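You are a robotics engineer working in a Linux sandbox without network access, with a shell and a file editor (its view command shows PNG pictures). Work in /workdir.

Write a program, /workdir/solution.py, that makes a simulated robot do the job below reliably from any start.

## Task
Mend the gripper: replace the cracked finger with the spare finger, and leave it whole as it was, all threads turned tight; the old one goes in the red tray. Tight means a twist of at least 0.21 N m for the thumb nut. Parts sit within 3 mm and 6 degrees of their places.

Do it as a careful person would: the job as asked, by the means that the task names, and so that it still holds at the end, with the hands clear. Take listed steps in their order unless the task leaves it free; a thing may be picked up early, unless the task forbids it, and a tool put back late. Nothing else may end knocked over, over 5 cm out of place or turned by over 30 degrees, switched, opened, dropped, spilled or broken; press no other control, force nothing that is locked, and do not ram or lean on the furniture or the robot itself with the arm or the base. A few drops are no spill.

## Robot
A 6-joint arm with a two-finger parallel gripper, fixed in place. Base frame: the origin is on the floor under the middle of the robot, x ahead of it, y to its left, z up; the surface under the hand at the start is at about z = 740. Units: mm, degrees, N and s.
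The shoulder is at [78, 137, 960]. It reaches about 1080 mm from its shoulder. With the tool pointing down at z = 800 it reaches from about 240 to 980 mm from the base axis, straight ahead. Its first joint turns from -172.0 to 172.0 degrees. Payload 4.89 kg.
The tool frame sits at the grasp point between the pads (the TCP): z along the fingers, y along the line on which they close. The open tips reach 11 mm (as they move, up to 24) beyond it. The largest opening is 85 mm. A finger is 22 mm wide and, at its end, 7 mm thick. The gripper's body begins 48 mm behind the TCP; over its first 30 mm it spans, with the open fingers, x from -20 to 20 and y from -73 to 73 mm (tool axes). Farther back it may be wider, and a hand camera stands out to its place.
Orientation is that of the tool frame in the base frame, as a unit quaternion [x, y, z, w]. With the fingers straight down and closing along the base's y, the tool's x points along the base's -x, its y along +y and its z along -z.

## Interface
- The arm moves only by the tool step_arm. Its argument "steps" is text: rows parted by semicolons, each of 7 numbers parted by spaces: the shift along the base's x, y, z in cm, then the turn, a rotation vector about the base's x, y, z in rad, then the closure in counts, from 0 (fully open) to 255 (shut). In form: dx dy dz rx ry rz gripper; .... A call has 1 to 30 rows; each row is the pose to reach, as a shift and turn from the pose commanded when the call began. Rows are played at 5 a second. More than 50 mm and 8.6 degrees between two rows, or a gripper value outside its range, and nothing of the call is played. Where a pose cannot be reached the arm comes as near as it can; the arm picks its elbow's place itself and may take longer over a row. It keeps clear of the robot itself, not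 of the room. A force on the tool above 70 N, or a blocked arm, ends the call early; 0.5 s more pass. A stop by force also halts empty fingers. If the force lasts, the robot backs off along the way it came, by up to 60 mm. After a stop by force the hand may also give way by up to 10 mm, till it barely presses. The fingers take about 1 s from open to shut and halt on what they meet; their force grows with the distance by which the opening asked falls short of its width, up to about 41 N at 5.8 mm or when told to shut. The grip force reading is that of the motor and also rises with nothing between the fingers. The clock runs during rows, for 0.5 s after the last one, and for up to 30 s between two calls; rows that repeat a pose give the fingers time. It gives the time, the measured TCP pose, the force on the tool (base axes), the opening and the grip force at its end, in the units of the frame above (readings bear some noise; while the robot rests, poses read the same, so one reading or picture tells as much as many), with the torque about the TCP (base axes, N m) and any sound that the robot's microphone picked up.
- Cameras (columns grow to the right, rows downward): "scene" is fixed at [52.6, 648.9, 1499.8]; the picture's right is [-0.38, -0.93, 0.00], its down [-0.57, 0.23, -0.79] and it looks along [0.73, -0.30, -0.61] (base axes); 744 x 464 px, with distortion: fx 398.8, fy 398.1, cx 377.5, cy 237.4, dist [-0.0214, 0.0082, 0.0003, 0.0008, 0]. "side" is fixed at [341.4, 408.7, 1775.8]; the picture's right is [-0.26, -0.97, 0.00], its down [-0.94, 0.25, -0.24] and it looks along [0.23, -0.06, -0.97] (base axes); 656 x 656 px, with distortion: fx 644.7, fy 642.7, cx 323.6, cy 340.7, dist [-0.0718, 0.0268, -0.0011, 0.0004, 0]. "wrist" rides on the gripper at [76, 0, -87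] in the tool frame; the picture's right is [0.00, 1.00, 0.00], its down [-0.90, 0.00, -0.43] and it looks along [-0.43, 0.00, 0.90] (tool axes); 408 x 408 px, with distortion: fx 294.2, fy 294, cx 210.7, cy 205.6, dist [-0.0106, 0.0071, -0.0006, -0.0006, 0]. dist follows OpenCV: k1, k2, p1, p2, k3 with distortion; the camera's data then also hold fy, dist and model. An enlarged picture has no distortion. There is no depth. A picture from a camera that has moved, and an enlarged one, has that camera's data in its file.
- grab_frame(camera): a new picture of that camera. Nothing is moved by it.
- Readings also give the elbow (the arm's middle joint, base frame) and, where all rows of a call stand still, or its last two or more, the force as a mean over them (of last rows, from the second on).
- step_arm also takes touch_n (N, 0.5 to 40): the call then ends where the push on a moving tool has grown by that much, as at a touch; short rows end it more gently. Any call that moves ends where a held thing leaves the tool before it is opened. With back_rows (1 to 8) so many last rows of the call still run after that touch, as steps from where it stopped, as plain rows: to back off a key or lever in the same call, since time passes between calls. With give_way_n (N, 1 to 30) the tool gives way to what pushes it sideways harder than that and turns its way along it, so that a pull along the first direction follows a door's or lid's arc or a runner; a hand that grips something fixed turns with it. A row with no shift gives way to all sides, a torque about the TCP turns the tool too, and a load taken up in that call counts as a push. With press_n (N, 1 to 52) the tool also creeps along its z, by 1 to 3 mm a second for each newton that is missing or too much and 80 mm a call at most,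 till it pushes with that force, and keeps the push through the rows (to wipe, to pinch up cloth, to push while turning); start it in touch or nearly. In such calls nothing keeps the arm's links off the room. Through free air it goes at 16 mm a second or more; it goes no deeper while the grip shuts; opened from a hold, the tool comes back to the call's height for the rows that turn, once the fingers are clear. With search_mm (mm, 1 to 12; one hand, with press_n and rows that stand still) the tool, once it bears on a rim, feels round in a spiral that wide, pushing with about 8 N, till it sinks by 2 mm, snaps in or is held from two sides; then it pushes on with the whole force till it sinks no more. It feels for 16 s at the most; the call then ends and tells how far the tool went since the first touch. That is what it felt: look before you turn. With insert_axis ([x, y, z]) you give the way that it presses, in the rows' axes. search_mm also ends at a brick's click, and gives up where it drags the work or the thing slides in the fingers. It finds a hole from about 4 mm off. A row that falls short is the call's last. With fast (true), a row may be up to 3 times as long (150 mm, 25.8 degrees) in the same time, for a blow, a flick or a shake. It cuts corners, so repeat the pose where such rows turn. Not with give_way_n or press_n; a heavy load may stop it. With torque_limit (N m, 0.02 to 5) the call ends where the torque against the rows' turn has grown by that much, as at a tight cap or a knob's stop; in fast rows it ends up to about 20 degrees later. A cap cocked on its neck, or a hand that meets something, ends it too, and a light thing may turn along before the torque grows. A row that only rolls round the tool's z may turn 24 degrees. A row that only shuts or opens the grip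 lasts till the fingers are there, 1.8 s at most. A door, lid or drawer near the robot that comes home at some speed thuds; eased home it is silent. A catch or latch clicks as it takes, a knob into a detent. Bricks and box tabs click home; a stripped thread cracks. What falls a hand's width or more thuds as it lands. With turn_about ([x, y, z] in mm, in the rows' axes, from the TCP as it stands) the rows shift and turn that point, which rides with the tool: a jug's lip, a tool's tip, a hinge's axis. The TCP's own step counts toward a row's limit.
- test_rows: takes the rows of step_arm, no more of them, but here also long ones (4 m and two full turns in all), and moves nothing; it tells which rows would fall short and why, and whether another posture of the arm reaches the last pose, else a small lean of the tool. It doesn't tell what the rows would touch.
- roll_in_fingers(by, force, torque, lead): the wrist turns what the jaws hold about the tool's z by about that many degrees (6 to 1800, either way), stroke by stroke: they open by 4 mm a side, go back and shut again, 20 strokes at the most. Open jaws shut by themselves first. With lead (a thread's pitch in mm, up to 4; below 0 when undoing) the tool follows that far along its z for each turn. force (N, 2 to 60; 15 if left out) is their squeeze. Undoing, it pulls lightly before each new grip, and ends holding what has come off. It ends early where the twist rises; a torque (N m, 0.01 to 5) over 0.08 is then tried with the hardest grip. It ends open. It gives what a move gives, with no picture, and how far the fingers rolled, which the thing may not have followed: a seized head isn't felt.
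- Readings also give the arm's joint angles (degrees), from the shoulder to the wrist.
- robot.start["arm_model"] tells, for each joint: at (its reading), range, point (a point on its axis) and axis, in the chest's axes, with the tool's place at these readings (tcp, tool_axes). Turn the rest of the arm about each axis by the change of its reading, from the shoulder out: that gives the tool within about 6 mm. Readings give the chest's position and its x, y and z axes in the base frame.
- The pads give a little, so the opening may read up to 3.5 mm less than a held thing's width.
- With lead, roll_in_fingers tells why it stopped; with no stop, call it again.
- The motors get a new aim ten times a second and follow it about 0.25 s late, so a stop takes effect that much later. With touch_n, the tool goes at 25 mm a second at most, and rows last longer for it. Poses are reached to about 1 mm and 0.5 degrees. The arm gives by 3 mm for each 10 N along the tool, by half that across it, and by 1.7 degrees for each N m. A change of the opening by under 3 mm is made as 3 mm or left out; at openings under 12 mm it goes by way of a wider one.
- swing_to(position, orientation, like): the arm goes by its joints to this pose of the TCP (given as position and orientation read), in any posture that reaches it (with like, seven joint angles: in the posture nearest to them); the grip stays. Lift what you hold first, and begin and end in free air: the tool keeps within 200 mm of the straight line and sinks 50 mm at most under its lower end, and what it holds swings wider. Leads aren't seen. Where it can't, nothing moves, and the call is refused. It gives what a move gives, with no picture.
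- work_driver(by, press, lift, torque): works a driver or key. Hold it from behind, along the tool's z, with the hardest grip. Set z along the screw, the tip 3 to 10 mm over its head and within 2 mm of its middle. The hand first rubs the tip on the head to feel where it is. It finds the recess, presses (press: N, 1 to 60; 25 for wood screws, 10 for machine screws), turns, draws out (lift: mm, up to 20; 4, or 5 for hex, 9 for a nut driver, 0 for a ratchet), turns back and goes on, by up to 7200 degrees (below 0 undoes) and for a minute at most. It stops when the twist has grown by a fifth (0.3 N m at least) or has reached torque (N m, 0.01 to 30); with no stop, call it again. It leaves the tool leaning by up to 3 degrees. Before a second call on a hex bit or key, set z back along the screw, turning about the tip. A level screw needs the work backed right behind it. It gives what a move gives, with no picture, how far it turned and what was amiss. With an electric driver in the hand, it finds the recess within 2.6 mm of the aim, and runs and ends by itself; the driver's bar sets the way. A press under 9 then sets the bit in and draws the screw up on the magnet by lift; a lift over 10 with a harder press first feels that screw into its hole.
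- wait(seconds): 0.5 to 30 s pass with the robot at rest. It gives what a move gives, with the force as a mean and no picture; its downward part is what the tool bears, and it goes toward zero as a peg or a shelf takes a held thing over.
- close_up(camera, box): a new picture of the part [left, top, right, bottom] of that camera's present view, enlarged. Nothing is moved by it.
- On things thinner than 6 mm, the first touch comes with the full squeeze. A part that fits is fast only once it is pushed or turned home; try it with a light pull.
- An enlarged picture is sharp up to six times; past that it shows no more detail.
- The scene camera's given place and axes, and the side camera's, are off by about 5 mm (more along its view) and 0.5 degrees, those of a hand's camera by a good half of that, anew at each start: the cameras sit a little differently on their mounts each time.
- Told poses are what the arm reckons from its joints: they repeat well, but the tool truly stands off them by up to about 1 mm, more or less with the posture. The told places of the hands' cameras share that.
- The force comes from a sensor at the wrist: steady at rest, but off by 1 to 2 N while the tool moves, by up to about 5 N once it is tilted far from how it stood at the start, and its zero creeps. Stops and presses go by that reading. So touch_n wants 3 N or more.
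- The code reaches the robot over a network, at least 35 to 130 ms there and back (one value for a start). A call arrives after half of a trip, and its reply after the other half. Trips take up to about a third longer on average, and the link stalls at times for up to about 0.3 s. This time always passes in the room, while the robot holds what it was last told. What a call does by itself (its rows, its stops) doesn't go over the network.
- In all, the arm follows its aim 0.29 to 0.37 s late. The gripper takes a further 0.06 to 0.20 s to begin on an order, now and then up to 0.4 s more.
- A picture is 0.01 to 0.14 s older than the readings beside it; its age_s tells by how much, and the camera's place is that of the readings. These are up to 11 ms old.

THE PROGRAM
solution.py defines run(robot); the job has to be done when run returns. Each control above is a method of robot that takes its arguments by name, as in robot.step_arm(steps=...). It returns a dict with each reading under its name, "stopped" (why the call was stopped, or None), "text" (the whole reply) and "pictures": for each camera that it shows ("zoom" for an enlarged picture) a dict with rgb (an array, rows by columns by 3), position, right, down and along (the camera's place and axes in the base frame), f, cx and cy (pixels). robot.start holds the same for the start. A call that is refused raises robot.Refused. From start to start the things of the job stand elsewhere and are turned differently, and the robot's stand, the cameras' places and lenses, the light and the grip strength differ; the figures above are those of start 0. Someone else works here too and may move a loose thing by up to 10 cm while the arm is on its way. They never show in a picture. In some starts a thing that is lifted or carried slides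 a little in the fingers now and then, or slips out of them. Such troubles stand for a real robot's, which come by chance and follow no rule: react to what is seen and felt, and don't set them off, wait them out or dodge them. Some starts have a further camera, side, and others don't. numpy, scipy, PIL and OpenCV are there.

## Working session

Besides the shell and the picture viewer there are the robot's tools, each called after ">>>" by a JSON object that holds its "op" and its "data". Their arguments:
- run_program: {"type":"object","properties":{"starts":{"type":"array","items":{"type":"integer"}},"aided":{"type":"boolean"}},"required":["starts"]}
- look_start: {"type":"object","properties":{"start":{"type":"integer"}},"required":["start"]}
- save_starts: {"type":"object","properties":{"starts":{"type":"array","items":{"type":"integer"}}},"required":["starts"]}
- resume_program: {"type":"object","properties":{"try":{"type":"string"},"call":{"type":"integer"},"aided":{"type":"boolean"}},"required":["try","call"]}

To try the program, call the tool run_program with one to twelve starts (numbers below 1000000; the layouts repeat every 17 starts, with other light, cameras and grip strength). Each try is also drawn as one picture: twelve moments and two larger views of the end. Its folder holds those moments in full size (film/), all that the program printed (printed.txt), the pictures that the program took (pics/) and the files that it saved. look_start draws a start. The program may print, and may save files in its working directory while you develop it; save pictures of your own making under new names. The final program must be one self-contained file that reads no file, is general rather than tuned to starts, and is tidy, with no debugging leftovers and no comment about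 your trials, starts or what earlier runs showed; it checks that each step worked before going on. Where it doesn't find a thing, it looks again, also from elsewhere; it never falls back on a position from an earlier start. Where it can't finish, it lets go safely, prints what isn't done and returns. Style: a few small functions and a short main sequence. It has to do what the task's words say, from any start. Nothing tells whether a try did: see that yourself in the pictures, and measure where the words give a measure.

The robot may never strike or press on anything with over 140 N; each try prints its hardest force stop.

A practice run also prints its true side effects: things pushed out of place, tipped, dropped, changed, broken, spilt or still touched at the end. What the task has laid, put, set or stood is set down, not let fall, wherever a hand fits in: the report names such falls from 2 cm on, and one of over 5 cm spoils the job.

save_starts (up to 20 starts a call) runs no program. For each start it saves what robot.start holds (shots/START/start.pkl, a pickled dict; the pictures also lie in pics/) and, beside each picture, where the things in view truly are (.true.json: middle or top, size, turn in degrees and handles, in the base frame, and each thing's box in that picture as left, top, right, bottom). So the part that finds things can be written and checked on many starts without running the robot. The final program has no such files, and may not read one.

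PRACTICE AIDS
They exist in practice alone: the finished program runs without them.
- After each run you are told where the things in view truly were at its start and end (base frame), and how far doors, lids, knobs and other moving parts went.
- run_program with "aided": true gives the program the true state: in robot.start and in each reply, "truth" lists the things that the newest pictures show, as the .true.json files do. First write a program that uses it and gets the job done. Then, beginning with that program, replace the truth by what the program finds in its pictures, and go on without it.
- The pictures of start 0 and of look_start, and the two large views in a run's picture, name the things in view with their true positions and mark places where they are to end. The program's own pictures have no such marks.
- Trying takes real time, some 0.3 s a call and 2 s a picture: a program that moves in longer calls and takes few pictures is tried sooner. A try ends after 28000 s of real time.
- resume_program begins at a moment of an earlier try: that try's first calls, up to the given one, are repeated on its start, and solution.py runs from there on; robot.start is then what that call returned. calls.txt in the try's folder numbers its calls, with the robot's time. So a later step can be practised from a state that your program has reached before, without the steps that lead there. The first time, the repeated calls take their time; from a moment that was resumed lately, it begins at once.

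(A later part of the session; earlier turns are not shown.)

View /workdir/v/a.png

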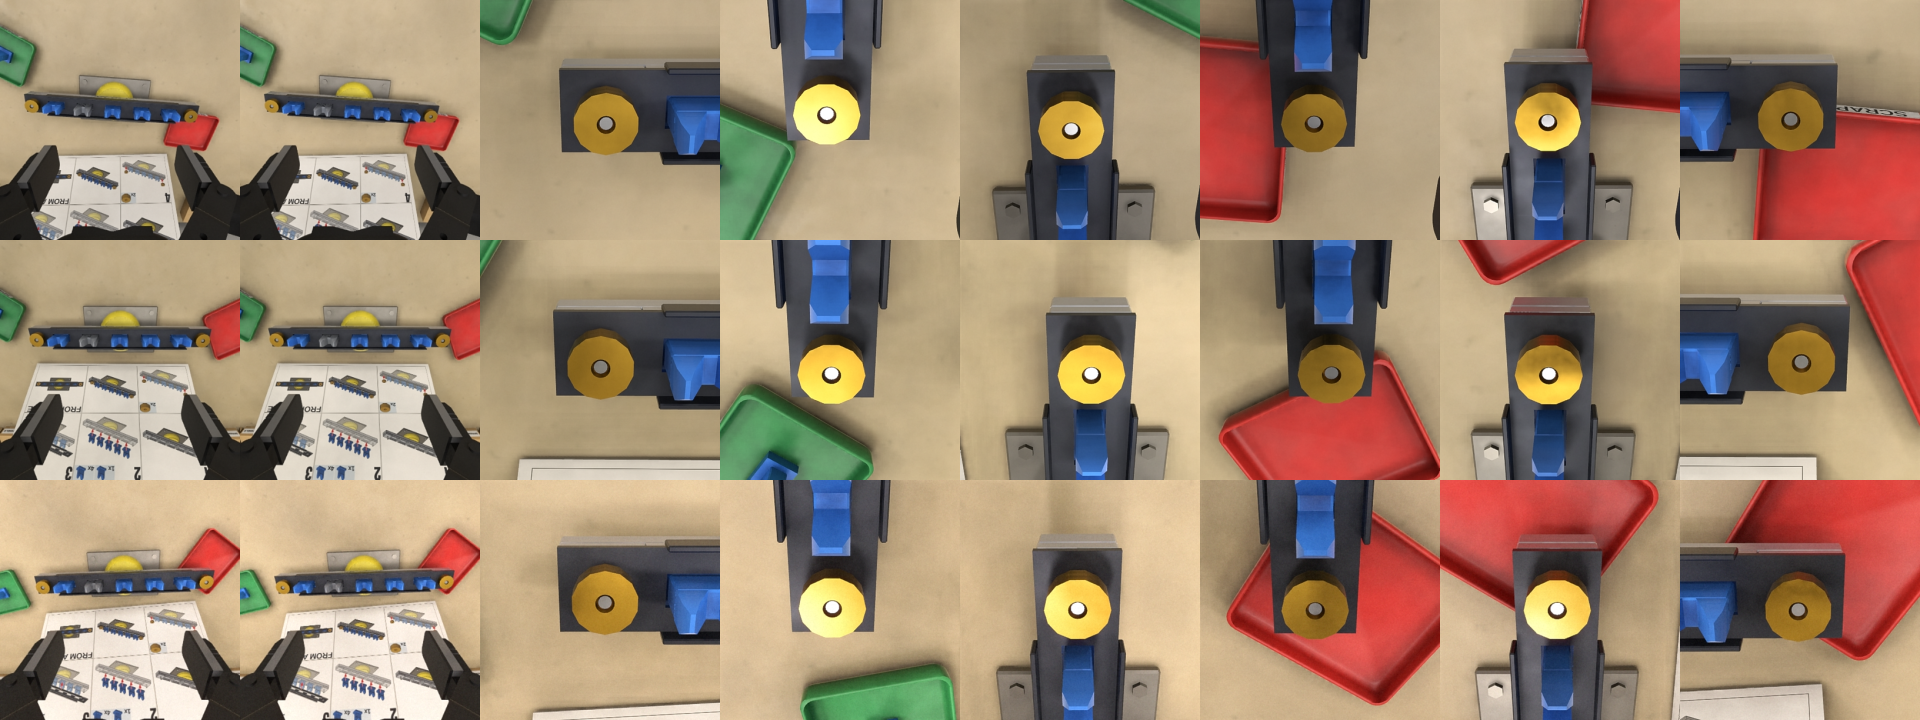

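```bash
cd /workdir && cat src/a_geometry.py src/b_vision.py
```

```text
"""Mend the gripper on the bench: swap its cracked finger for the spare one.

Poses are 4 x 4 matrices, in mm and degrees. Once the gripper's rail is found they are all
given in its frame: origin on the table under its middle, x along it, y away from the robot.
"""
from collections import namedtuple
from contextlib import suppress
from functools import cached_property, lru_cache
from itertools import pairwise, product

import cv2
import numpy as np
from numpy.linalg import inv, norm
from scipy.ndimage import gaussian_filter, label, maximum_filter1d
from scipy.spatial import ConvexHull
from scipy.spatial.transform import Rotation

TABLE = 740                       # height of the table in the base frame
TABLE_COLOUR = (165, 148, 113)    # its colour in a well balanced picture
SLOTS = (-130, -65, 0, 65, 130)   # the fingers' places along the rail
STUDS = (-178, 178)               # the nuts' places along the rail
FINGER_SEAT, PLATE_SEAT, NUT_SEAT, TRAY_FLOOR = 52, 62, 66, 4
THREAD = 7.8                      # a nut's travel on its stud
CLEAR = 150                       # at this height the empty hand passes over all the parts
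LOW, MARGIN = 28, 12              # a carried part's least height, and its least distance from things
LANE = -70                        # long moves run along this line, in front of the rail
GAPE = 13                         # the jaws open this much wider than the part
NUT_HOLD = 27                     # the TCP's height over the base of a nut that it turns
UPRIGHT = 20                      # a part that leans more than this has fallen over
SWING = 56                        # the hand may turn this far either way beside a finger
LEAD = 1.25 * 2 * SWING / 360     # a nut's travel in one such stroke
TIGHT = 0.36                      # N m, the twist that the nuts are given
DOWN = np.diag([-1.0, 1.0, -1.0, 1.0])


class Trouble(Exception):
    """A step can't be completed."""


class Setback(Trouble):
    """A step went wrong, but can be tried again."""


# ---------------------------------------------------------------- geometry

def frame(shift=(0, 0, 0), turn=(0, 0, 0)):
    pose = np.eye(4)
    pose[:3, :3] = Rotation.from_rotvec(turn, degrees=True).as_matrix()
    pose[:3, 3] = shift
    return pose


def at(x=0, y=0, z=0, yaw=0):
    return frame((x, y, z), (0, 0, yaw))


def pitched(angle):
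    return frame(turn=(0, angle, 0))


def turn_of(pose):
    return Rotation.from_matrix(pose[:3, :3]).as_rotvec(degrees=True)


def yaw_of(pose):
    return np.degrees(np.arctan2(pose[1, 0], pose[0, 0]))


def tilt_of(pose):
    return np.degrees(np.arccos(np.clip(pose[2, 2], -1, 1)))


def wrap(angle):
    return (angle + 180) % 360 - 180


def apply(pose, points):
    return np.asarray(points, float) @ pose[:3, :3].T + pose[:3, 3]


def unit(vectors):
    return vectors / np.maximum(norm(vectors, axis=-1, keepdims=True), 1e-9)


def box(xs, ys, zs):
    return list(product(xs, ys, zs))


def disc(radius, zs, x=0):
    angles = np.linspace(0, 2 * np.pi, 40, endpoint=False)
    return [(x + radius * np.cos(a), radius * np.sin(a), z) for a in angles for z in zs]


class Body:
    """A union of convex solids, each given by the planes of its faces."""

    def __init__(self, planes=()):
        self.planes = list(planes)

    def __add__(self, other):
        return Body(self.planes + other.planes)

    def placed(self, pose):
        return Body(planes @ inv(pose) for planes in self.planes)

    def distance(self, points):
        """About how far each point lies outside the body; below zero inside."""
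        return np.min([(points @ p[:, :3].T + p[:, 3]).max(-1) for p in self.planes], axis=0)

    def hides(self, eye, points, limit=0.995):
        """Whether the body meets the line of sight to each point, before that share of the way."""
        hidden = np.zeros(points.shape[:-1], bool)
        for planes in self.planes:
            slope = (points - eye) @ planes[:, :3].T + 1e-9
            share = -(planes[:, :3] @ eye + planes[:, 3]) / slope
            enter = np.where(slope < 0, share, 0).max(-1)
            hidden |= enter < np.where(slope > 0, share, limit).min(-1).clip(max=limit)
        return hidden


class Shape(Body):
    """A body that is given by the corners of its solids, with points along its edges."""

    def __init__(self, solids, spacing=1.5):
        super().__init__()
        edges = []
        for corners in map(np.array, solids):
            hull = ConvexHull(corners)
            self.planes.append(np.unique(hull.equations.round(6), axis=0))
            normals = hull.equations[:, :3]
            for (face, corner), other in np.ndenumerate(hull.neighbors):
                if other > face and normals[face] @ normals[other] < 0.9999:
                    a, b = corners[np.delete(hull.simplices[face], corner)]
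                    count = max(1, round(norm(b - a) / spacing))
                    edges += [(a + (b - a) * (k + 0.5) / count, unit(b - a), normals[face], normals[other])
                              for k in range(count)]
        edges = np.array(edges).transpose(1, 0, 2)
        points, _, left, right = edges
        seam = np.minimum(self.distance(points + 0.05 * left - 0.02 * right),
                          self.distance(points + 0.05 * right - 0.02 * left)) < 0
        self.points, self.tangents, self.left, self.right = edges[:, ~seam]

    def bottom(self, pose):
        return apply(pose, self.points)[:, 2].min()

    def edges(self, eye, creases):
        """Points on the outline as seen from the eye, and the way outward at each."""
        sight = self.points - eye
        outward = unit(np.cross(self.tangents, sight))
        outward *= np.where((outward * (self.left + self.right)).sum(1) < 0, -1, 1)[:, None]
        seen = ((sight * self.left).sum(1) > 0) != ((sight * self.right).sum(1) > 0)
        seen[seen] = ~self.hides(eye, (self.points + 0.3 * outward)[seen], np.inf)
        if creases:
            seen |= ((self.left * self.right).sum(1) < 0.5) & ~self.hides(eye, self.points)
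        return self.points[seen], outward[seen]


def nut_solids(x=0):
    """The knob, the collar, and the bore as a core that just stands out, so that its rims count as edges."""
    return [disc(14.78, (6, 18), x), disc(9, (0, 7), x), disc(4.3, (-0.05, 18.05), x)]


def finger_solids():
    horns = [box((2.5 * s, 17 * s), (-7, 7), (33,)) + box((9.5 * s, 17 * s), (-7, 7), (50,))
             + box((12 * s, 13.6 * s), (-3.9, 3.9), (56,)) for s in (-1, 1)]
    return [box((-21, 21), (-13, 13), (0, 9.7)), box((-17, 17), (-7, 7), (9.7, 33))] + horns


def plate_solids():
    holes = sorted([(x, 4.7, 4.7) for x in STUDS] + [(x, 18.5, 8.6) for x in SLOTS])
    ends = [-200] + [x + s * length for x, length, _ in holes for s in (-1, 1)] + [200]
    bars = [box(span, (-21, 21), (0, 4)) for span in zip(ends[::2], ends[1::2])]
    sides = [box((x - length, x + length), (s * width, s * 21), (0, 4))
             for x, length, width in holes for s in (-1, 1)]
    return bars + sides + [box((-149, 149), (21 * s, 23.85 * s), (0, 14)) for s in (-1, 1)]


def rail_solids():
    return [box((-200, 200), (-22, 22), (36, PLATE_SEAT - 1)), *(box((x - 4, x + 4), (-4, 4), (36, 81)) for x in STUDS)]


def tray_solids():
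    return [wall for s in (-1, 1) for wall in (box((-65, 65), (52 * s, 55 * s), (0, 20)),
                                               box((62 * s, 65 * s), (-55, 55), (0, 20)))]


def tip_length(opening):
    """How far the finger tips stand out beyond the TCP at that opening."""
    return np.sqrt(57.15 ** 2 - (opening / 2 - 6.2) ** 2) - 33.15


@lru_cache(maxsize=None)
def hand_shape(opening):
    half, tip = opening / 2, tip_length(opening)
    pads = [box((-11, 11), (s * half, s * (half + 7)), (tip, tip - 10)) for s in (-1, 1)]
    links = [pad[1::2] + box((-19, 19), (s * half, s * (half + 33)), (-48,)) for s, pad in zip((-1, 1), pads)]
    palm, camera = box((-20, 20), (-half - 33, half + 33), (-48, -78)), box((20, 105), (-25, 25), (-68, -130))
    return Shape([*pads, *links, palm, camera], 5)


BOTH_NUTS = Shape(nut_solids(STUDS[0]) + nut_solids(STUDS[1]))
LEAFLET = Shape([box((-240, 240), (85, 400), (0,)) + box((-240, 240), (200, 400), (270,))], 100)


# ---------------------------------------------------------------- seeing

def contrast(a, b):
    return (a - b) / (a + b + 30)


def ramp(values, low, high):
    return np.clip((values - low) / (high - low), 0, 1)


def blue(r, g, b):
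    return ramp(contrast(b, r), 0.2, 0.34)


def brass(r, g, b):
    return ramp(contrast(g, b), 0.15, 0.25) * ramp(contrast(r, g), -0.08, 0)


def red(r, g, b):
    return ramp(contrast(r, g), 0.22, 0.34) * ramp(contrast(g, b), 0.3, 0.2)


def green(r, g, b):
    return ramp(contrast(g, r), 0.1, 0.2) * ramp(contrast(g, b), 0, 0.1)


def grey(r, g, b):
    return ramp(contrast(g, b), 0.075, 0.045) * ramp(contrast(b, r), 0.3, 0.2) * ramp(abs(contrast(r, g)), 0.25, 0.17)


def dark(r, g, b):
    return grey(r, g, b) * ramp(r, 110, 80)


def bare(r, g, b):
    r0, g0, b0 = TABLE_COLOUR
    tint = np.hypot(contrast(r, g) - contrast(r0, g0), contrast(g, b) - contrast(g0, b0))
    return (tint < 0.05) & (abs(contrast(g, g0)) < 0.22)


# middle: the height at which the part is gripped; slides: how far beside that it can be gripped, too;
# rests: the pitch and spin of each way in which it can lie
Part = namedtuple("Part", "name shape tone middle slides rests", defaults=(None, 0, (), ()))
NUTS = [Part(f"{side} thumb nut", Shape(nut_solids()), brass, 12, (-6, 0, 6),
             ((0, 0), (46, 0), (90, 0), (134, 0), (180, 0))) for side in ("left", "right")]
PLATE = Part("keeper plate", Shape(plate_solids(), 3), dark, 7, SLOTS, ((0, 0), (180, 0)))
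SPARE = Part("spare finger", Shape(finger_solids()), blue, 27, (-12, 0, 12),
             ((0, 0), (20, 0), (25, 90), (96, 0), (98, 90)))
CRACKED = SPARE._replace(name="cracked finger", tone=grey)
RED_TRAY = Part("red tray", Shape(tray_solids(), 100), red)
GREEN_TRAY = RED_TRAY._replace(name="green tray", tone=green)
STAND = [Part("rail", Shape(rail_solids(), 100), grey), Part("hub", Shape([disc(50, (0, 36))], 100), brass),
         Part("foot", Shape([box((-90, 90), (-60, 60), (0, 10))], 100))]

GRID = np.dstack(np.meshgrid(np.arange(-480, 481, 2.0), np.arange(-400, 281, 2.0), [0.0]))


def camera_of(picture):
    """The camera's pose in the base frame, as told with its picture."""
    return np.vstack([np.array([picture[key] for key in ("right", "down", "along", "position")]).T, (0, 0, 0, 1)])


def sample(image, pixels):
    return cv2.remap(image, pixels.astype(np.float32), None, cv2.INTER_LINEAR, borderMode=cv2.BORDER_REPLICATE)


class View:
    """A picture, the pose of the camera that took it, what blocks its sight, and what looks like the thing sought."""

    def __init__(self, picture, camera, gain=1, blockers=Body(), lookalikes=Body()):
        self.focal = np.array([picture["f"], picture.get("fy", picture["f"])])
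        self.centre = np.array([picture["cx"], picture["cy"]])
        self.distortion = picture.get("dist", (0, 0))[:2]
        self.image = cv2.GaussianBlur((picture["rgb"] * gain).astype(np.float32), (0, 0), 0.7)
        self.camera, self.blockers, self.lookalikes = camera, blockers, lookalikes

    def project(self, local):
        """Pixels of points that are given in the camera's frame."""
        flat = local[..., :2] / np.maximum(local[..., 2:], 1)
        square = np.minimum((flat ** 2).sum(-1, keepdims=True), 2)
        return flat * (1 + square * (self.distortion[0] + square * self.distortion[1])) * self.focal + self.centre

    def pixels(self, points):
        return self.project(apply(inv(self.camera), points))

    def tone(self, tone, pixels):
        return tone(*np.moveaxis(sample(self.image, pixels), -1, 0))

    def covers(self, pixels):
        return ((pixels > 2) & (pixels < np.array(self.image.shape[1::-1]) - 3)).all(-1)

    def shows(self, points):
        """Whether each point lies within the picture and not behind a blocker."""
        shown = self.covers(self.pixels(points))
        shown[shown] = ~self.blockers.hides(self.camera[:3, 3], points[shown])
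        return shown

    def mask(self, tone, grid):
        """Which points of the grid fall on that tone in the picture."""
        pixels = self.pixels(grid).reshape(len(grid), -1, 2)
        return (self.covers(pixels) & (self.tone(tone, pixels) > 0.5)).reshape(grid.shape[:-1])

    def outline(self, shape, pose, creases):
        """The points on the shape's edges that show, their pixels, and the edge's normal at each."""
        points, outward = shape.edges(apply(inv(pose), self.camera[:3, 3]), creases)
        shown = self.shows(apply(pose, points))
        pixels = self.pixels(apply(pose, points[shown]))
        return points[shown], pixels, unit(self.pixels(apply(pose, (points + 0.1 * outward)[shown])) - pixels)

    @cached_property
    def grain(self):
        """The direction of the edges round each pixel, as a vector at twice their angle."""
        down, right = np.gradient(np.log(self.image + 10), axis=(0, 1))
        doubled = ((right + 1j * down) ** 2).sum(2)
        doubled = gaussian_filter(doubled / (abs(doubled) + 4e-4), 4)
        return np.dstack([doubled.real, doubled.imag])

    def support(self, shape, pose, shifts):
        """For each shift of the pose, how well the shape's edges run with the grain."""
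        points, _, normals = (values[::2] for values in self.outline(shape, pose, True))
        if not len(points):
            return np.zeros(len(shifts))
        grain = sample(self.grain, self.pixels(apply(pose, points) + shifts[:, None])) @ (1, -1j)
        return (grain @ (normals @ (1, 1j)) ** 2).real / np.sqrt(len(points))

    def match(self, shape, tone, pose, reach, creases=False):
        """The shape's edge points, the image edge found across each, its normal, and whether it is distinct."""
        points, pixels, normals = self.outline(shape, pose, creases)
        if not len(points):
            return points, pixels, normals, np.zeros(0, bool)
        steps = np.arange(-reach - 4, reach + 5)
        lines = pixels[:, None] + normals[:, None] * steps[:, None]
        colours, tones = sample(self.image, lines), self.tone(tone, lines)
        slope = norm(colours[:, 4:-2] - colours[:, 2:-4], axis=2)
        appeal = slope if creases else np.sqrt(slope) * (0.3 + np.clip(tones[:, :-6] - tones[:, 6:], 0, 1))
        peaks = (slope[:, 1:-1] >= slope[:, :-2]) & (slope[:, 1:-1] >= slope[:, 2:]) & (slope[:, 1:-1] > 8)
        peak = (appeal[:, 1:-1] * peaks).argmax(1) + 1
        before, best, after = (slope[np.arange(len(peak)), peak + k] for k in (-1, 0, 1))
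        between = np.clip(0.5 * (before - after) / np.minimum(before - 2 * best + after, -1e-6), -1, 1)
        return points, pixels + normals * (steps[peak + 3] + between)[:, None], normals, peaks.any(1)

    def agreement(self, shape, tone, pose):
        """The share of the shape's outline and creases that lie on edges of the picture; four sides count alike."""
        shares = []
        for reach, creases in ((5, False), (3, True)):
            points, found, normals, distinct = self.match(shape, tone, pose, reach, creases)
            close = distinct & (norm(self.pixels(apply(pose, points)) - found, axis=1) < 1.5)
            sides = 2 * (abs(normals[:, 0]) > abs(normals[:, 1])) + (normals.sum(1) > 0)
            weights = 1 / np.bincount(sides, None, 4).clip(min=12)[sides]
            shares.append(weights @ close / max(weights.sum(), 3))
        return np.mean(shares)


def fit(shape, tone, pose, views, slack, camera_slack=(0,) * 6, reaches=(16, 11, 7, 5, 3, 2)):
    """Shift and turn the pose, and the camera on its mount, till the shape's edges lie on those seen.

    The slacks give the errors to be expected: three shifts and three turns each.
    """
    scale, change = np.r_[slack, camera_slack], np.zeros(12)
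    free = np.eye(12)[scale > 0]

    def poses(change):
        shift, turn, camera_shift, camera_turn = (change * scale).reshape(4, 3)
        return pose @ frame(shift, turn), frame(camera_shift, camera_turn)

    def misses(change):
        moved, mount = poses(change)
        return np.concatenate([((view.project(apply(inv(view.camera @ mount) @ moved, points[good])) - found[good])
                                * normals[good]).sum(1) for view, (points, found, normals, good) in zip(views, matches)])

    for reach in reaches:
        moved, mount = poses(change)
        matches = [view.match(shape, tone, view.camera @ inv(view.camera @ mount) @ moved, reach, reach < 4)
                   for view in views]
        for softness in (reach / 2, reach / 3, reach / 4):
            miss = misses(change)
            slopes = np.array([misses(change + 1e-3 * axis) - miss for axis in free]) / 1e-3
            weighted = slopes / (1 + (miss / softness) ** 2)
            change = change - np.linalg.solve(weighted @ slopes.T + 8 * np.eye(len(free)),
                                              weighted @ miss + 8 * free @ change) @ free
    return poses(change)


def best_fit(part, guesses, views, slack=(8, 8, 8, 8, 8, 10), least=0.47):
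    """The pose of the part that agrees best with the views, or None if none has the least agreement."""
    best = None
    for guess, reaches in product(guesses, ((4, 3, 2), (24, 16, 11, 7, 5, 3, 2))):
        pose, _ = fit(part.shape, part.tone, guess, views, slack, reaches=reaches)
        agreement = np.mean([view.agreement(part.shape, part.tone, pose) for view in views])
        if agreement > least:
            best, least = pose, agreement + 0.015
    return best


def patches(grid, mask, least):
    """The points of each connected patch of the mask that has more than so many."""
    labels, _ = label(mask)
    return [grid[labels == k] for k, count in enumerate(np.bincount(labels.ravel())) if k and count > least]


def bounds(points):
    """A level frame along the smallest rectangle round the points, and that rectangle's length and width."""
    middle, (length, width), yaw = cv2.minAreaRect(points[:, :2].astype(np.float32))
    return at(*middle, points[:, 2].mean(), yaw + 90 * (width > length)), max(length, width), min(length, width)


def clumps(part, views, place):
    """Frames of the clumps round that place that could be the part: two views show its tone there, none denies it."""
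    grid = np.moveaxis(np.mgrid[-260:261:4, -260:261:4, -40:150:4], 0, -1) + (*place[:2], 0.0)
    toned = np.array([view.mask(part.tone, grid) for view in views])
    solid = toned.sum(0) > 1
    points, toned = grid[solid], toned[:, solid]
    shown = np.array([view.shows(points) for view in views])
    alike = np.array([view.lookalikes.hides(view.camera[:3, 3], points, np.inf) for view in views])
    solid[solid] = ((toned & shown & ~alike).sum(0) > 1) & (toned | ~shown).all(0)
    size = np.ptp(part.shape.points[:, 0])
    return [middle for middle, length, _ in map(bounds, patches(grid, solid, 50)) if size / 2 < length < size + 90]


def guesses_for(part, middle, views):
    """For each way in which the part can lie near that middle, five unlike poses that explain the edges seen."""
    tries = [at(x) for x in range(-50, 51, 25)] if part is PLATE else [at(yaw=yaw) for yaw in range(0, 360, 12)]
    shifts = np.array(box(range(-14, 15, 2), range(-14, 15, 2), (-6, 0, 6)))
    for pitch, spin in part.rests:
        poses = [middle @ one @ pitched(pitch) @ at(z=-part.middle, yaw=spin) for one in tries]
        poses = [at(z=max(-part.shape.bottom(pose), 0)) @ pose for pose in poses]
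        support = np.array([sum(view.support(part.shape, pose, shifts) for view in views) for pose in poses])
        for alike in np.array_split(range(len(poses)), 5):
            best = max(alike, key=lambda k: support[k].max())
            yield at(*shifts[support[best].argmax()]) @ poses[best]


def spot_rail(view, robot_place):
    """How well a row of four blue fingers and one other between two nuts shows, its pose, and that other's place."""
    mask = blue(*np.moveaxis(view.image, -1, 0)) > 0.5
    _, _, stats, middles = cv2.connectedComponentsWithStats(mask.astype(np.uint8))
    middles = middles[1:][np.argsort(-stats[1:, cv2.CC_STAT_AREA])[:25]]
    if not len(middles):
        return 0, None, None
    rays = np.c_[(middles - view.centre) / view.focal, np.ones(len(middles))] @ view.camera[:3, :3].T
    level = FINGER_SEAT + 30
    seeds = view.camera[:3, 3] + rays * (level - view.camera[2, 3]) / rays[:, 2:]
    poses = [at(x, y, 0, yaw) @ at(-slot) for x, y, _ in seeds for yaw in range(0, 180, 2) for slot in SLOTS]

    def share(tone, places, half):
        patches = np.array([box((x - half, x, x + half), (-5, 0, 5), (level,)) for x in places])
        points = np.einsum("nij,mj->nmi", np.array(poses)[:, :3], np.c_[patches.reshape(-1, 3), np.ones(9 * len(places))])
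        return (view.tone(tone, view.pixels(points)) * view.shows(points)).reshape(len(poses), -1, 9).mean(2)

    fingers, gaps, nuts = share(blue, SLOTS, 12), share(blue, np.add(SLOTS[1:], -32.5), 7), share(brass, STUDS, 8)
    scores = fingers.sum(1) - 2 * fingers.min(1) - gaps.sum(1) + 0.5 * nuts.sum(1)
    best = scores.argmax()
    pose, slot = poses[best], SLOTS[fingers[best].argmin()]
    if pose[:2, 1] @ (pose[:2, 3] - robot_place[:2]) < 0:
        pose, slot = pose @ at(yaw=180), -slot
    return scores[best], pose, slot
```

```bash
cd /workdir && cat src/c_hand.py src/z_dev.py off.py
```

```text
# ---------------------------------------------------------------- moving

class Hand:
    """The robot's hand: where it is, what it holds, what stands round it, how it moves and what it sees."""

    def __init__(self, robot):
        self.robot, self.reading = robot, robot.start
        self.origin = at(z=TABLE)
        self.mount = inv(self.origin @ self.pose) @ camera_of(robot.start["pictures"]["wrist"])
        self.shoulder = np.add(robot.start["chest position"], robot.start["arm_model"]["point"][0]) - (0, 0, TABLE)
        self.aim, self.opening = self.pose, 85
        self.gain = 1                       # the white balance of the wrist camera
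        self.places = {}                    # the pose of each thing that is known to stand upright
        self.seats, self.parking = {}, {}   # where each part belongs, and where it can be put down
        self.last_place = np.zeros(3)       # where the search for a lost part begins
        self.attempt = 0                    # how often the present step has gone wrong
        self.missed = []                    # the tool's poses in the grips that have just failed
        self.part = self.held = None        # the part last gripped, and its pose in the tool's frame

    @property
    def pose(self):
        turn = Rotation.from_quat(self.reading["orientation"]).as_rotvec(degrees=True)
        return inv(self.origin) @ frame(self.reading["position"], turn)

    @property
    def twist(self):
        return self.reading["moment"][2]

    @property
    def holding(self):
        return self.reading["gripper_width"] > self.opening + 4

    @property
    def facing(self):
        """The yaw along the rail that leaves the wrist most freedom."""
        return 180 * int(self.posture(at(z=100) @ DOWN)[0] > 90)

    def surroundings(self, but=None, tone=None):
        """The body of all known things but one, or of those among them that have that tone."""
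        return sum((thing.shape.placed(pose) for thing, pose in self.places.items()
                    if thing != but and tone in (None, thing.tone)), Body())

    def work_in(self, pose):
        """Give all poses from now on in the frame of this one."""
        self.origin = self.origin @ pose
        self.aim, self.shoulder = inv(pose) @ self.aim, apply(inv(pose), self.shoulder)

    def posture(self, pose):
        """The arm's heading, the last joint's angle and the arm's stretch with the tool at that pose."""
        wrist = apply(pose, (0, 0, -242)) - self.shoulder
        heading = np.degrees(np.arctan2(wrist[1], wrist[0]) - np.arcsin(127 / max(norm(wrist[:2]), 127)))
        side = at(yaw=heading)[:3, 1]
        stretch = norm(wrist - 127 * side - 100 * unit(np.cross(pose[:3, 2], side)))
        return heading, wrap(heading - yaw_of(pose @ DOWN)), stretch

    def within_reach(self, pose):
        """The pose, leaning outward as far as the arm needs to get there."""
        pose = pose.copy()
        for _ in range(30):
            heading, _, stretch = self.posture(pose)
            if stretch < 806:
                break
            pose[:3, :3] = frame(turn=-at(yaw=heading)[:3, 1])[:3, :3] @ pose[:3, :3]
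        return pose

    def path(self, start, end, step, turn_step):
        """Even steps from start to end, turning the way that the last joint allows."""
        (heading0, roll0, _), (heading1, roll1, _) = self.posture(start), self.posture(end)
        spin = wrap(heading1 - heading0) - (roll1 - roll0)
        lean, shift = turn_of(at(yaw=-spin) @ end @ inv(start)), end[:3, 3] - start[:3, 3]
        if norm(shift[:2]) + norm(lean) > 0.05 or abs(shift[2]) > 2 or tilt_of(start @ DOWN) > 1:
            turn_step = min(turn_step, 8)
        count = int(max(norm(shift) / step, (abs(spin) + norm(lean)) / turn_step)) + 1
        poses = [at(yaw=spin * k / count) @ frame(turn=lean * k / count) @ start for k in range(1, count + 1)]
        for k, pose in enumerate(poses, 1):
            pose[:3, 3] = start[:3, 3] + shift * k / count
        return poses

    def row(self, pose, opening):
        axes = self.origin[:3, :3]
        shift = axes @ (pose[:3, 3] - self.aim[:3, 3]) / 10
        turn = np.radians(axes @ turn_of(pose @ inv(self.aim)))
        return " ".join(f"{value:.5f}" for value in (*shift, *turn)) + f" {np.clip((86 - opening) / 0.337, 0, 255):.0f}"

    def move(self, *stops, step=36, turn_step=23, **limits):
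        """Go through the stops, each a pose or an opening. Returns False if something ended the move early."""
        rows, pose, opening = [], self.aim, self.opening
        for stop in stops:
            if np.ndim(stop):
                rows += [(between, opening) for between in self.path(pose, stop, step, turn_step)]
            else:
                rows.append((pose, stop))
            pose, opening = rows[-1]
        while rows:
            call = []
            while rows and len(call) < 30 and norm(turn_of(rows[0][0] @ inv(self.aim))) < 155:
                call.append(rows.pop(0))
            self.reading = self.robot.step_arm(steps="; ".join(self.row(*row) for row in call), **limits)
            self.aim, self.opening = call[-1]
            miss = inv(self.aim) @ self.pose
            if self.reading["stopped"] or norm(miss[:3, 3]) > 10 or norm(turn_of(miss)) > 6:
                self.aim = self.pose
                return False
        return True

    def swing(self, goal):
        """Go a long way, high above the table, into the arm's usual posture."""
        self.move(at(z=max(goal[2, 3] - self.aim[2, 3], 0)) @ self.aim)
        goal = self.within_reach(goal)
        heading, roll, _ = self.posture(goal)
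        told = self.origin @ goal
        with suppress(self.robot.Refused):
            self.reading = self.robot.swing_to(position=told[:3, 3].tolist(), like=[heading, 0, 0, 100, 100, 90, roll],
                                               orientation=Rotation.from_matrix(told[:3, :3]).as_quat().tolist())
            self.aim = self.pose
        self.move(goal)

    def align(self, goal):
        """Go to the goal in free air, and take out what the arm misses it by."""
        for _ in range(2):
            self.aim = self.pose
            self.move(goal, goal, step=15, turn_step=5)
            miss = inv(goal) @ self.pose
            if norm(miss[:3, 3]) < 0.3 and norm(turn_of(miss)) < 0.15:
                break

    def route(self, goal):
        """The corners of a way to the goal that keeps in front of the rail and the leaflet."""
        lane = [at(y=min(LANE - pose[1, 3], 0)) @ pose for pose in (self.aim, goal)]
        return [self.aim, *lane, goal] if abs(goal[0, 3] - self.aim[0, 3]) > 60 else [self.aim, goal]

    def travel(self, goal):
        """Take the empty hand to the goal, above all the parts. Returns whether it got there."""
        corners = [self.aim, *(at(z=max(CLEAR - pose[2, 3], 0)) @ pose for pose in self.route(goal)), goal, goal, goal]
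        return self.move(*(self.within_reach(pose) for leg in pairwise(corners) for pose in self.path(*leg, 35, 22)))

    def carry(self, goal, margin=MARGIN):
        """Take the held part gently to over its goal, no higher than it needs to clear what is on the way."""
        load = apply(self.held, self.part.shape.points[::5])
        points, things = np.vstack([load, hand_shape(self.reading["gripper_width"]).points]), self.surroundings()

        def least_height(pose):
            lifts = LOW - apply(pose, load)[:, 2].min() + np.arange(0, 150, 3)
            room = things.distance(apply(pose, points) + lifts[:, None, None] * (0, 0, 1)).min(1)
            return pose[2, 3] + max(lifts[room < margin] + 3, default=lifts[0])

        corners = self.route(self.within_reach(goal @ inv(self.held)))
        poses = [self.aim] + [pose for leg in pairwise(corners) for pose in self.path(*leg, 15.9, 7.9)]
        heights = maximum_filter1d([least_height(pose) for pose in poses], 3)
        stops = [self.within_reach(at(z=height - pose[2, 3]) @ pose) for pose, height in zip(poses, heights)]
        if not (self.move(*stops, step=17) and self.holding):
            raise Setback(f"the {self.part.name} did not get to its place")

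    def look(self, part=None, point=None, radius=55):
        """The wrist camera's view, enlarged round the point if one is given.

        With a part given, what the other things hide of it is left out.
        """
        if point is None:
            picture = self.robot.grab_frame(camera="wrist")["pictures"]["wrist"]
        else:
            lens = self.robot.start["pictures"]["wrist"]
            local = apply(inv(self.pose @ self.mount), point)
            size = lens["rgb"].shape[0]
            half = int(np.clip(lens["f"] * radius / local[2], size / 12, size / 2))
            middle = np.array([lens["cx"], lens["cy"]]) + lens["f"] * local[:2] / local[2]
            column, row = (int(value) for value in np.clip(middle, half, size - half))
            picture = self.robot.close_up(camera="wrist", box=[column - half, row - half, column + half, row + half])
            picture = picture["pictures"]["zoom"]
        jaws = Body(hand_shape(self.reading["gripper_width"]).planes[:-1]).placed(self.pose)
        if part is None:
            return View(picture, self.pose @ self.mount, self.gain, jaws)
        return View(picture, self.pose @ self.mount, self.gain, jaws + self.surroundings(part) + LEAFLET,
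                    self.surroundings(part, part.tone))


# ---- development logger (not part of the final program)
from builtins import print as _print
import pickle as _pk, time as _tm, traceback as _tb, sys as _sys
np.set_printoptions(precision=2, suppress=True, linewidth=220)
_LOG = open('log.txt', 'w'); _VIEWS = []; _T0 = _tm.time(); _H = [None]; _CALLS = []; _REPLAY = None
def _log(*a):
    _print(*a, file=_LOG); _LOG.flush()
def _p(T):
    return 'None' if T is None else '[%.2f %.2f %.2f | yaw %.2f zx %.2f zy %.2f]' % (*T[:3, 3], yaw_of(T), np.degrees(np.arcsin(T[0, 2])), np.degrees(np.arcsin(T[1, 2])))
def _who(n=2):
    f = _sys._getframe(n); names = []
    while f and len(names) < 3:
        if not f.f_code.co_name.startswith(('_', '<')): names.append(f.f_code.co_name)
        f = f.f_back
    return '/'.join(reversed(names))
class _Robot:
    def __init__(s, r): s.r = r; s.n = 0; s.Refused = r.Refused; s.truth = None; s.old = []; s.start = r.start
    def replay(s, path, n):
        calls = _pk.load(open(path, 'rb')); s.start = calls[0]; s.old = calls[1:n + 1]
    def __getattr__(s, k):
        def _call(**kw):
            s.n += 1
            h = _H[0]
            if s.n <= len(s.old):
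                ok, r = s.old[s.n - 1]; assert ok == k, (s.n, ok, k)
            else: r = getattr(s.r, k)(**kw)
            _CALLS.append((k, r))
            if k == 'step_arm':
                T = inv(h.origin) @ frame(r['position'], Rotation.from_quat(r['orientation']).as_rotvec(degrees=True))
                extra = [l for l in r['text'].split('\n') if any(w in l for w in ('sound', 'heard', 'short', 'thud', 'click'))]
                _log('%d t%.0f %s r%d %s %s F%s M%s w%.1f g%.0f %s %s' % (s.n, r['time_s'], _who(), kw['steps'].count(';') + 1, {a: b for a, b in kw.items() if a != 'steps'} or '', _p(T @ DOWN), r['ft_force'], r['moment'], r['gripper_width'], r['grasp_force'], 'STOP ' + str(r['stopped']) if r['stopped'] else '', extra or ''))
            elif k == 'swing_to': _log('%d swing_to' % s.n, r['joint angles'], r['stopped'])
            elif 'pictures' in r:
                t = r.get('truth'); s.truth = t['things'] if isinstance(t, dict) else t
                pic = list(r['pictures'].values())[0]
                _VIEWS.append(dict(n=s.n, who=_who(), pic={a: b for a, b in pic.items() if a != 'rgb'}, origin=h.origin, mount=h.mount, tool=h.pose, width=h.reading['gripper_width'], truth=s.truth, gain=h.gain, places={p.name: q for p, q in h.places.items()}))
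                cv2.imwrite('x_%03d.png' % s.n, pic['rgb'][:, :, ::-1])
                _log('%d %s %s' % (s.n, k, _who()))
            return r
        return _call
_init = Hand.__init__
def _hand_init(s, robot):
    _H[0] = s; _init(s, robot)
Hand.__init__ = _hand_init
def _truth(name, near):
    h = _H[0]; out = []
    for t in h.robot.truth or []:
        if t['name'] in name:
            c = apply(inv(h.origin), t['centre']); out.append((norm(c - near), 'truth centre %s yaw %.0f tilt %s z %s' % (c, wrap(t['yaw'] - yaw_of(h.origin)), t['tilt'], np.subtract(t['foot_top_z'], TABLE))))
    return min(out)[1] if out else ''
_best_fit = best_fit
def best_fit(part, guesses, views, slack=(8, 8, 8, 8, 8, 10), *a, **k):
    t = _tm.time(); pose = _best_fit(part, guesses, views, slack, *a, **k)
    _VIEWS[-1].setdefault('fits', []).append(dict(part=part.name, guesses=guesses, slack=slack, pose=pose, views=len(views)))
    _log('    fit %s %s tilt %.0f agree %s (%.1fs) %s' % (part.name, _p(pose), -1 if pose is None else tilt_of(pose), np.array([view.agreement(part.shape, part.tone, guesses[0] if pose is None else pose) for view in views]), _tm.time() - t, _truth(part.name, guesses[0][:3, 3])))
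    return pose
def _traced(name):
    f = globals()[name]
    def _g(*a, **k):
        _log('>> %s %s real %.0f' % (name, [x.name if hasattr(x, 'name') else _p(x) if getattr(x, 'shape', 0) == (4, 4) else 'plain %s w%d %s' % (x.plain, x.width, _p(x.tool @ DOWN)) if isinstance(x, Grip) else '' for x in a[1:]], _tm.time() - _T0))
        r = f(*a, **k)
        _log('<< %s %s' % (name, _p(_H[0].held @ DOWN) if name == 'grasp' else _p(r) if isinstance(r, np.ndarray) and r.shape == (4, 4) else r))
        if name == 'find_parking': _log('   ', [_p(q) for q in _H[0].parking.values()])
        if name == 'search': _log('    trays', [_p(_H[0].places.get(t)) for t in (RED_TRAY, GREEN_TRAY)])
        if name == 'calibrate': _log('   origin', _p(_H[0].origin), 'mount', _H[0].mount[:3, 3], turn_of(_H[0].mount))
        return r
    _g.__name__ = name; globals()[name] = _g
for _n in 'find_rail calibrate find_parking find_tray turn_over tray_place search grasp turn_up slide_of is_in_tray lower is_seated take_off discard put_on refit screw_on run_down tighten'.split():
    if _n in globals(): _traced(_n)
def print(*a):
    _log('!!', *a); _print(*a)
def _restore(r, d, n, lost):
    """State of an earlier try at call n, for resume_program."""
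    now = r.start; r.start = _pk.load(open('/workdir/runs/%s/calls.pkl' % d, 'rb'))[0]
    v = [v for v in _pk.load(open('/workdir/runs/%s/views.pkl' % d, 'rb')) if v['n'] <= n][-1]
    h = Hand(r); h.reading = now; h.work_in(inv(h.origin) @ v['origin']); h.aim = h.pose; h.opening = now['gripper_width']
    h.mount, h.gain = v['mount'], v['gain']
    known = {p.name: p for p in (*NUTS, PLATE, SPARE, CRACKED, RED_TRAY, GREEN_TRAY, *STAND)}
    h.places = {known.get(k, SPARE._replace(name=k)): q for k, q in v['places'].items()}
    h.places.update(dict.fromkeys(STAND, at()))
    h.seats = {nut: at(x, 0, NUT_SEAT, h.facing) for nut, x in zip(NUTS, STUDS)}
    h.seats.update({PLATE: at(0, 0, PLATE_SEAT, h.facing), CRACKED: at(65, 0, FINGER_SEAT, h.facing), SPARE: at(65, 0, FINGER_SEAT, h.facing)})
    h.seats.update({p: at(round(q[0, 3] / 65) * 65, 0, FINGER_SEAT, h.facing) for p, q in h.places.items() if p.name.startswith('finger')})
    h.places.pop(lost, None); h.last_place = h.pose[:3, 3]
    return h
_run = run
def run(robot):
    r = _Robot(robot)
    if _REPLAY: r.replay(*_REPLAY)
    try:
        _run(r)
        if '_after' in globals(): _after(_H[0])
    except Exception: _log(_tb.format_exc()); _print(_tb.format_exc()[-200:])
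    finally:
        _pk.dump(_VIEWS, open('views.pkl', 'wb')); _pk.dump([r.start] + _CALLS, open('calls.pkl', 'wb')); print('calls', r.n, 'sim', _H[0].reading['time_s'], 'real %.0f' % (_tm.time() - _T0))
from core import *
import pickle,sys,time,glob
np.set_printoptions(precision=2,suppress=True,linewidth=200)
PARTS={p.name:p for p in (*NUTS,PLATE,SPARE,CRACKED,RED_TRAY,GREEN_TRAY,*STAND)}
def part_of(n): return PARTS.get(n,SPARE._replace(name=n))
def pp(T): return 'None' if T is None else '[%.2f %.2f %.2f | yaw %.2f zx %.2f zy %.2f]' % (*T[:3, 3], yaw_of(T), np.degrees(np.arcsin(T[0, 2])), np.degrees(np.arcsin(T[1, 2])))
def rundir(r): return glob.glob('runs/%03d_start%s'%(int(str(r).split(':')[0]),(str(r)+':*').split(':')[1]))[0]
def load(r):
    d=rundir(r); L={v['n']:v for v in pickle.load(open(d+'/views.pkl','rb'))}
    for v in L.values(): v['dir']=d
    if 'gain' not in v:
        V=view([v for v in L.values() if 'find_parking' in v['who']][1]); front = GRID[V.shows(GRID) & (GRID[..., 1] < LANE)]
        gain=TABLE_COLOUR/np.median(V.colours(V.pixels(front[None, ::7]))[0], axis=0)
        for v in L.values(): v['gain']=gain
    return L
def view(v,mount=None,origin=None,part=None):
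    pic=dict(v['pic'],rgb=cv2.imread(v['dir']+'/x_%03d.png'%v['n'])[:,:,::-1].copy())
    o=v['origin'] if origin is None else origin
    tool=inv(o)@v['origin']@v['tool']; B=Body(hand_shape(v['width']).planes[:-1]).placed(tool)
    A=Body()
    if part:
        P={part_of(n):q for n,q in {'rail':np.eye(4),'hub':np.eye(4),'foot':np.eye(4),**v['places']}.items() if n!=part.name}
        B=sum((p.shape.placed(q) for p,q in P.items()),B+LEAFLET); A=sum((p.shape.placed(q) for p,q in P.items() if p.tone is part.tone),A)
    V=View(pic,tool@(v['mount'] if mount is None else mount),v.get('gain',1),B,A); V.rgb=pic['rgb']; V.tool=tool; return V
def fit_of(L,n):
    ks=list(L); i=ks.index(n)
    for j in range(3):
        if i+j<len(ks):
            for f in L[ks[i+j]].get('fits',[]):
                if f['views']>j: return f
def views_of(L,n,f):
    ks=list(L); i=ks.index(n); return [view(L[k],part=part_of(f['part'])) for k in ks[i+1-f['views']:i+1]]
def truth_of(v,part,near):
    out=[]
    for t in v['truth'] or []:
        if t['name'] in part.name or (part is SPARE and 'spare' in t['name']):
            c=apply(inv(v['origin']),t['centre']); out.append((norm(c-near),c,t['tilt'],wrap(t['yaw']-yaw_of(v['origin']))))
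    return min(out,key=lambda o:o[0]) if out else None
def draw(V,part,pose,label='',size=612):
    k=size/V.rgb.shape[0]; im=cv2.resize(V.rgb[:,:,::-1],(size,size),interpolation=cv2.INTER_CUBIC)
    if pose is not None:
        pts,found,_,ok=V.match(part.shape,part.tone,pose,3,True)
        for u in V.pixels(apply(pose,pts)): cv2.circle(im,tuple((((u+.5)*k-.5)*8).astype(int)),8,(0,0,255),-1,cv2.LINE_AA,3)
    cv2.putText(im,label,(5,18),0,0.55,(0,255,255),2); return im
def sheet(ims,cols,path='v/a.png'):
    ims=list(ims)
    while len(ims)%cols: ims.append(ims[0]*0)
    cv2.imwrite(path,np.vstack([np.hstack(ims[i:i+cols]) for i in range(0,len(ims),cols)]))
if __name__=='__main__':
    L=load(sys.argv[1]); size=int(sys.argv[2]); cols=int(sys.argv[3]); ims=[]
    for n in ([int(a) for a in sys.argv[4:]] or L):
        v=L[n]; f=fit_of(L,n); V=view(v,part=f and part_of(f['part']))
        ims.append(draw(V,f and PARTS[f['part']],f and (f['pose'] if f['pose'] is not None else f['guesses'][0]),'%d %s%s'%(n,v['who'].split('/')[-3],' FAIL' if f and f['pose'] is None else ''),size))
    sheet(ims,cols)
```

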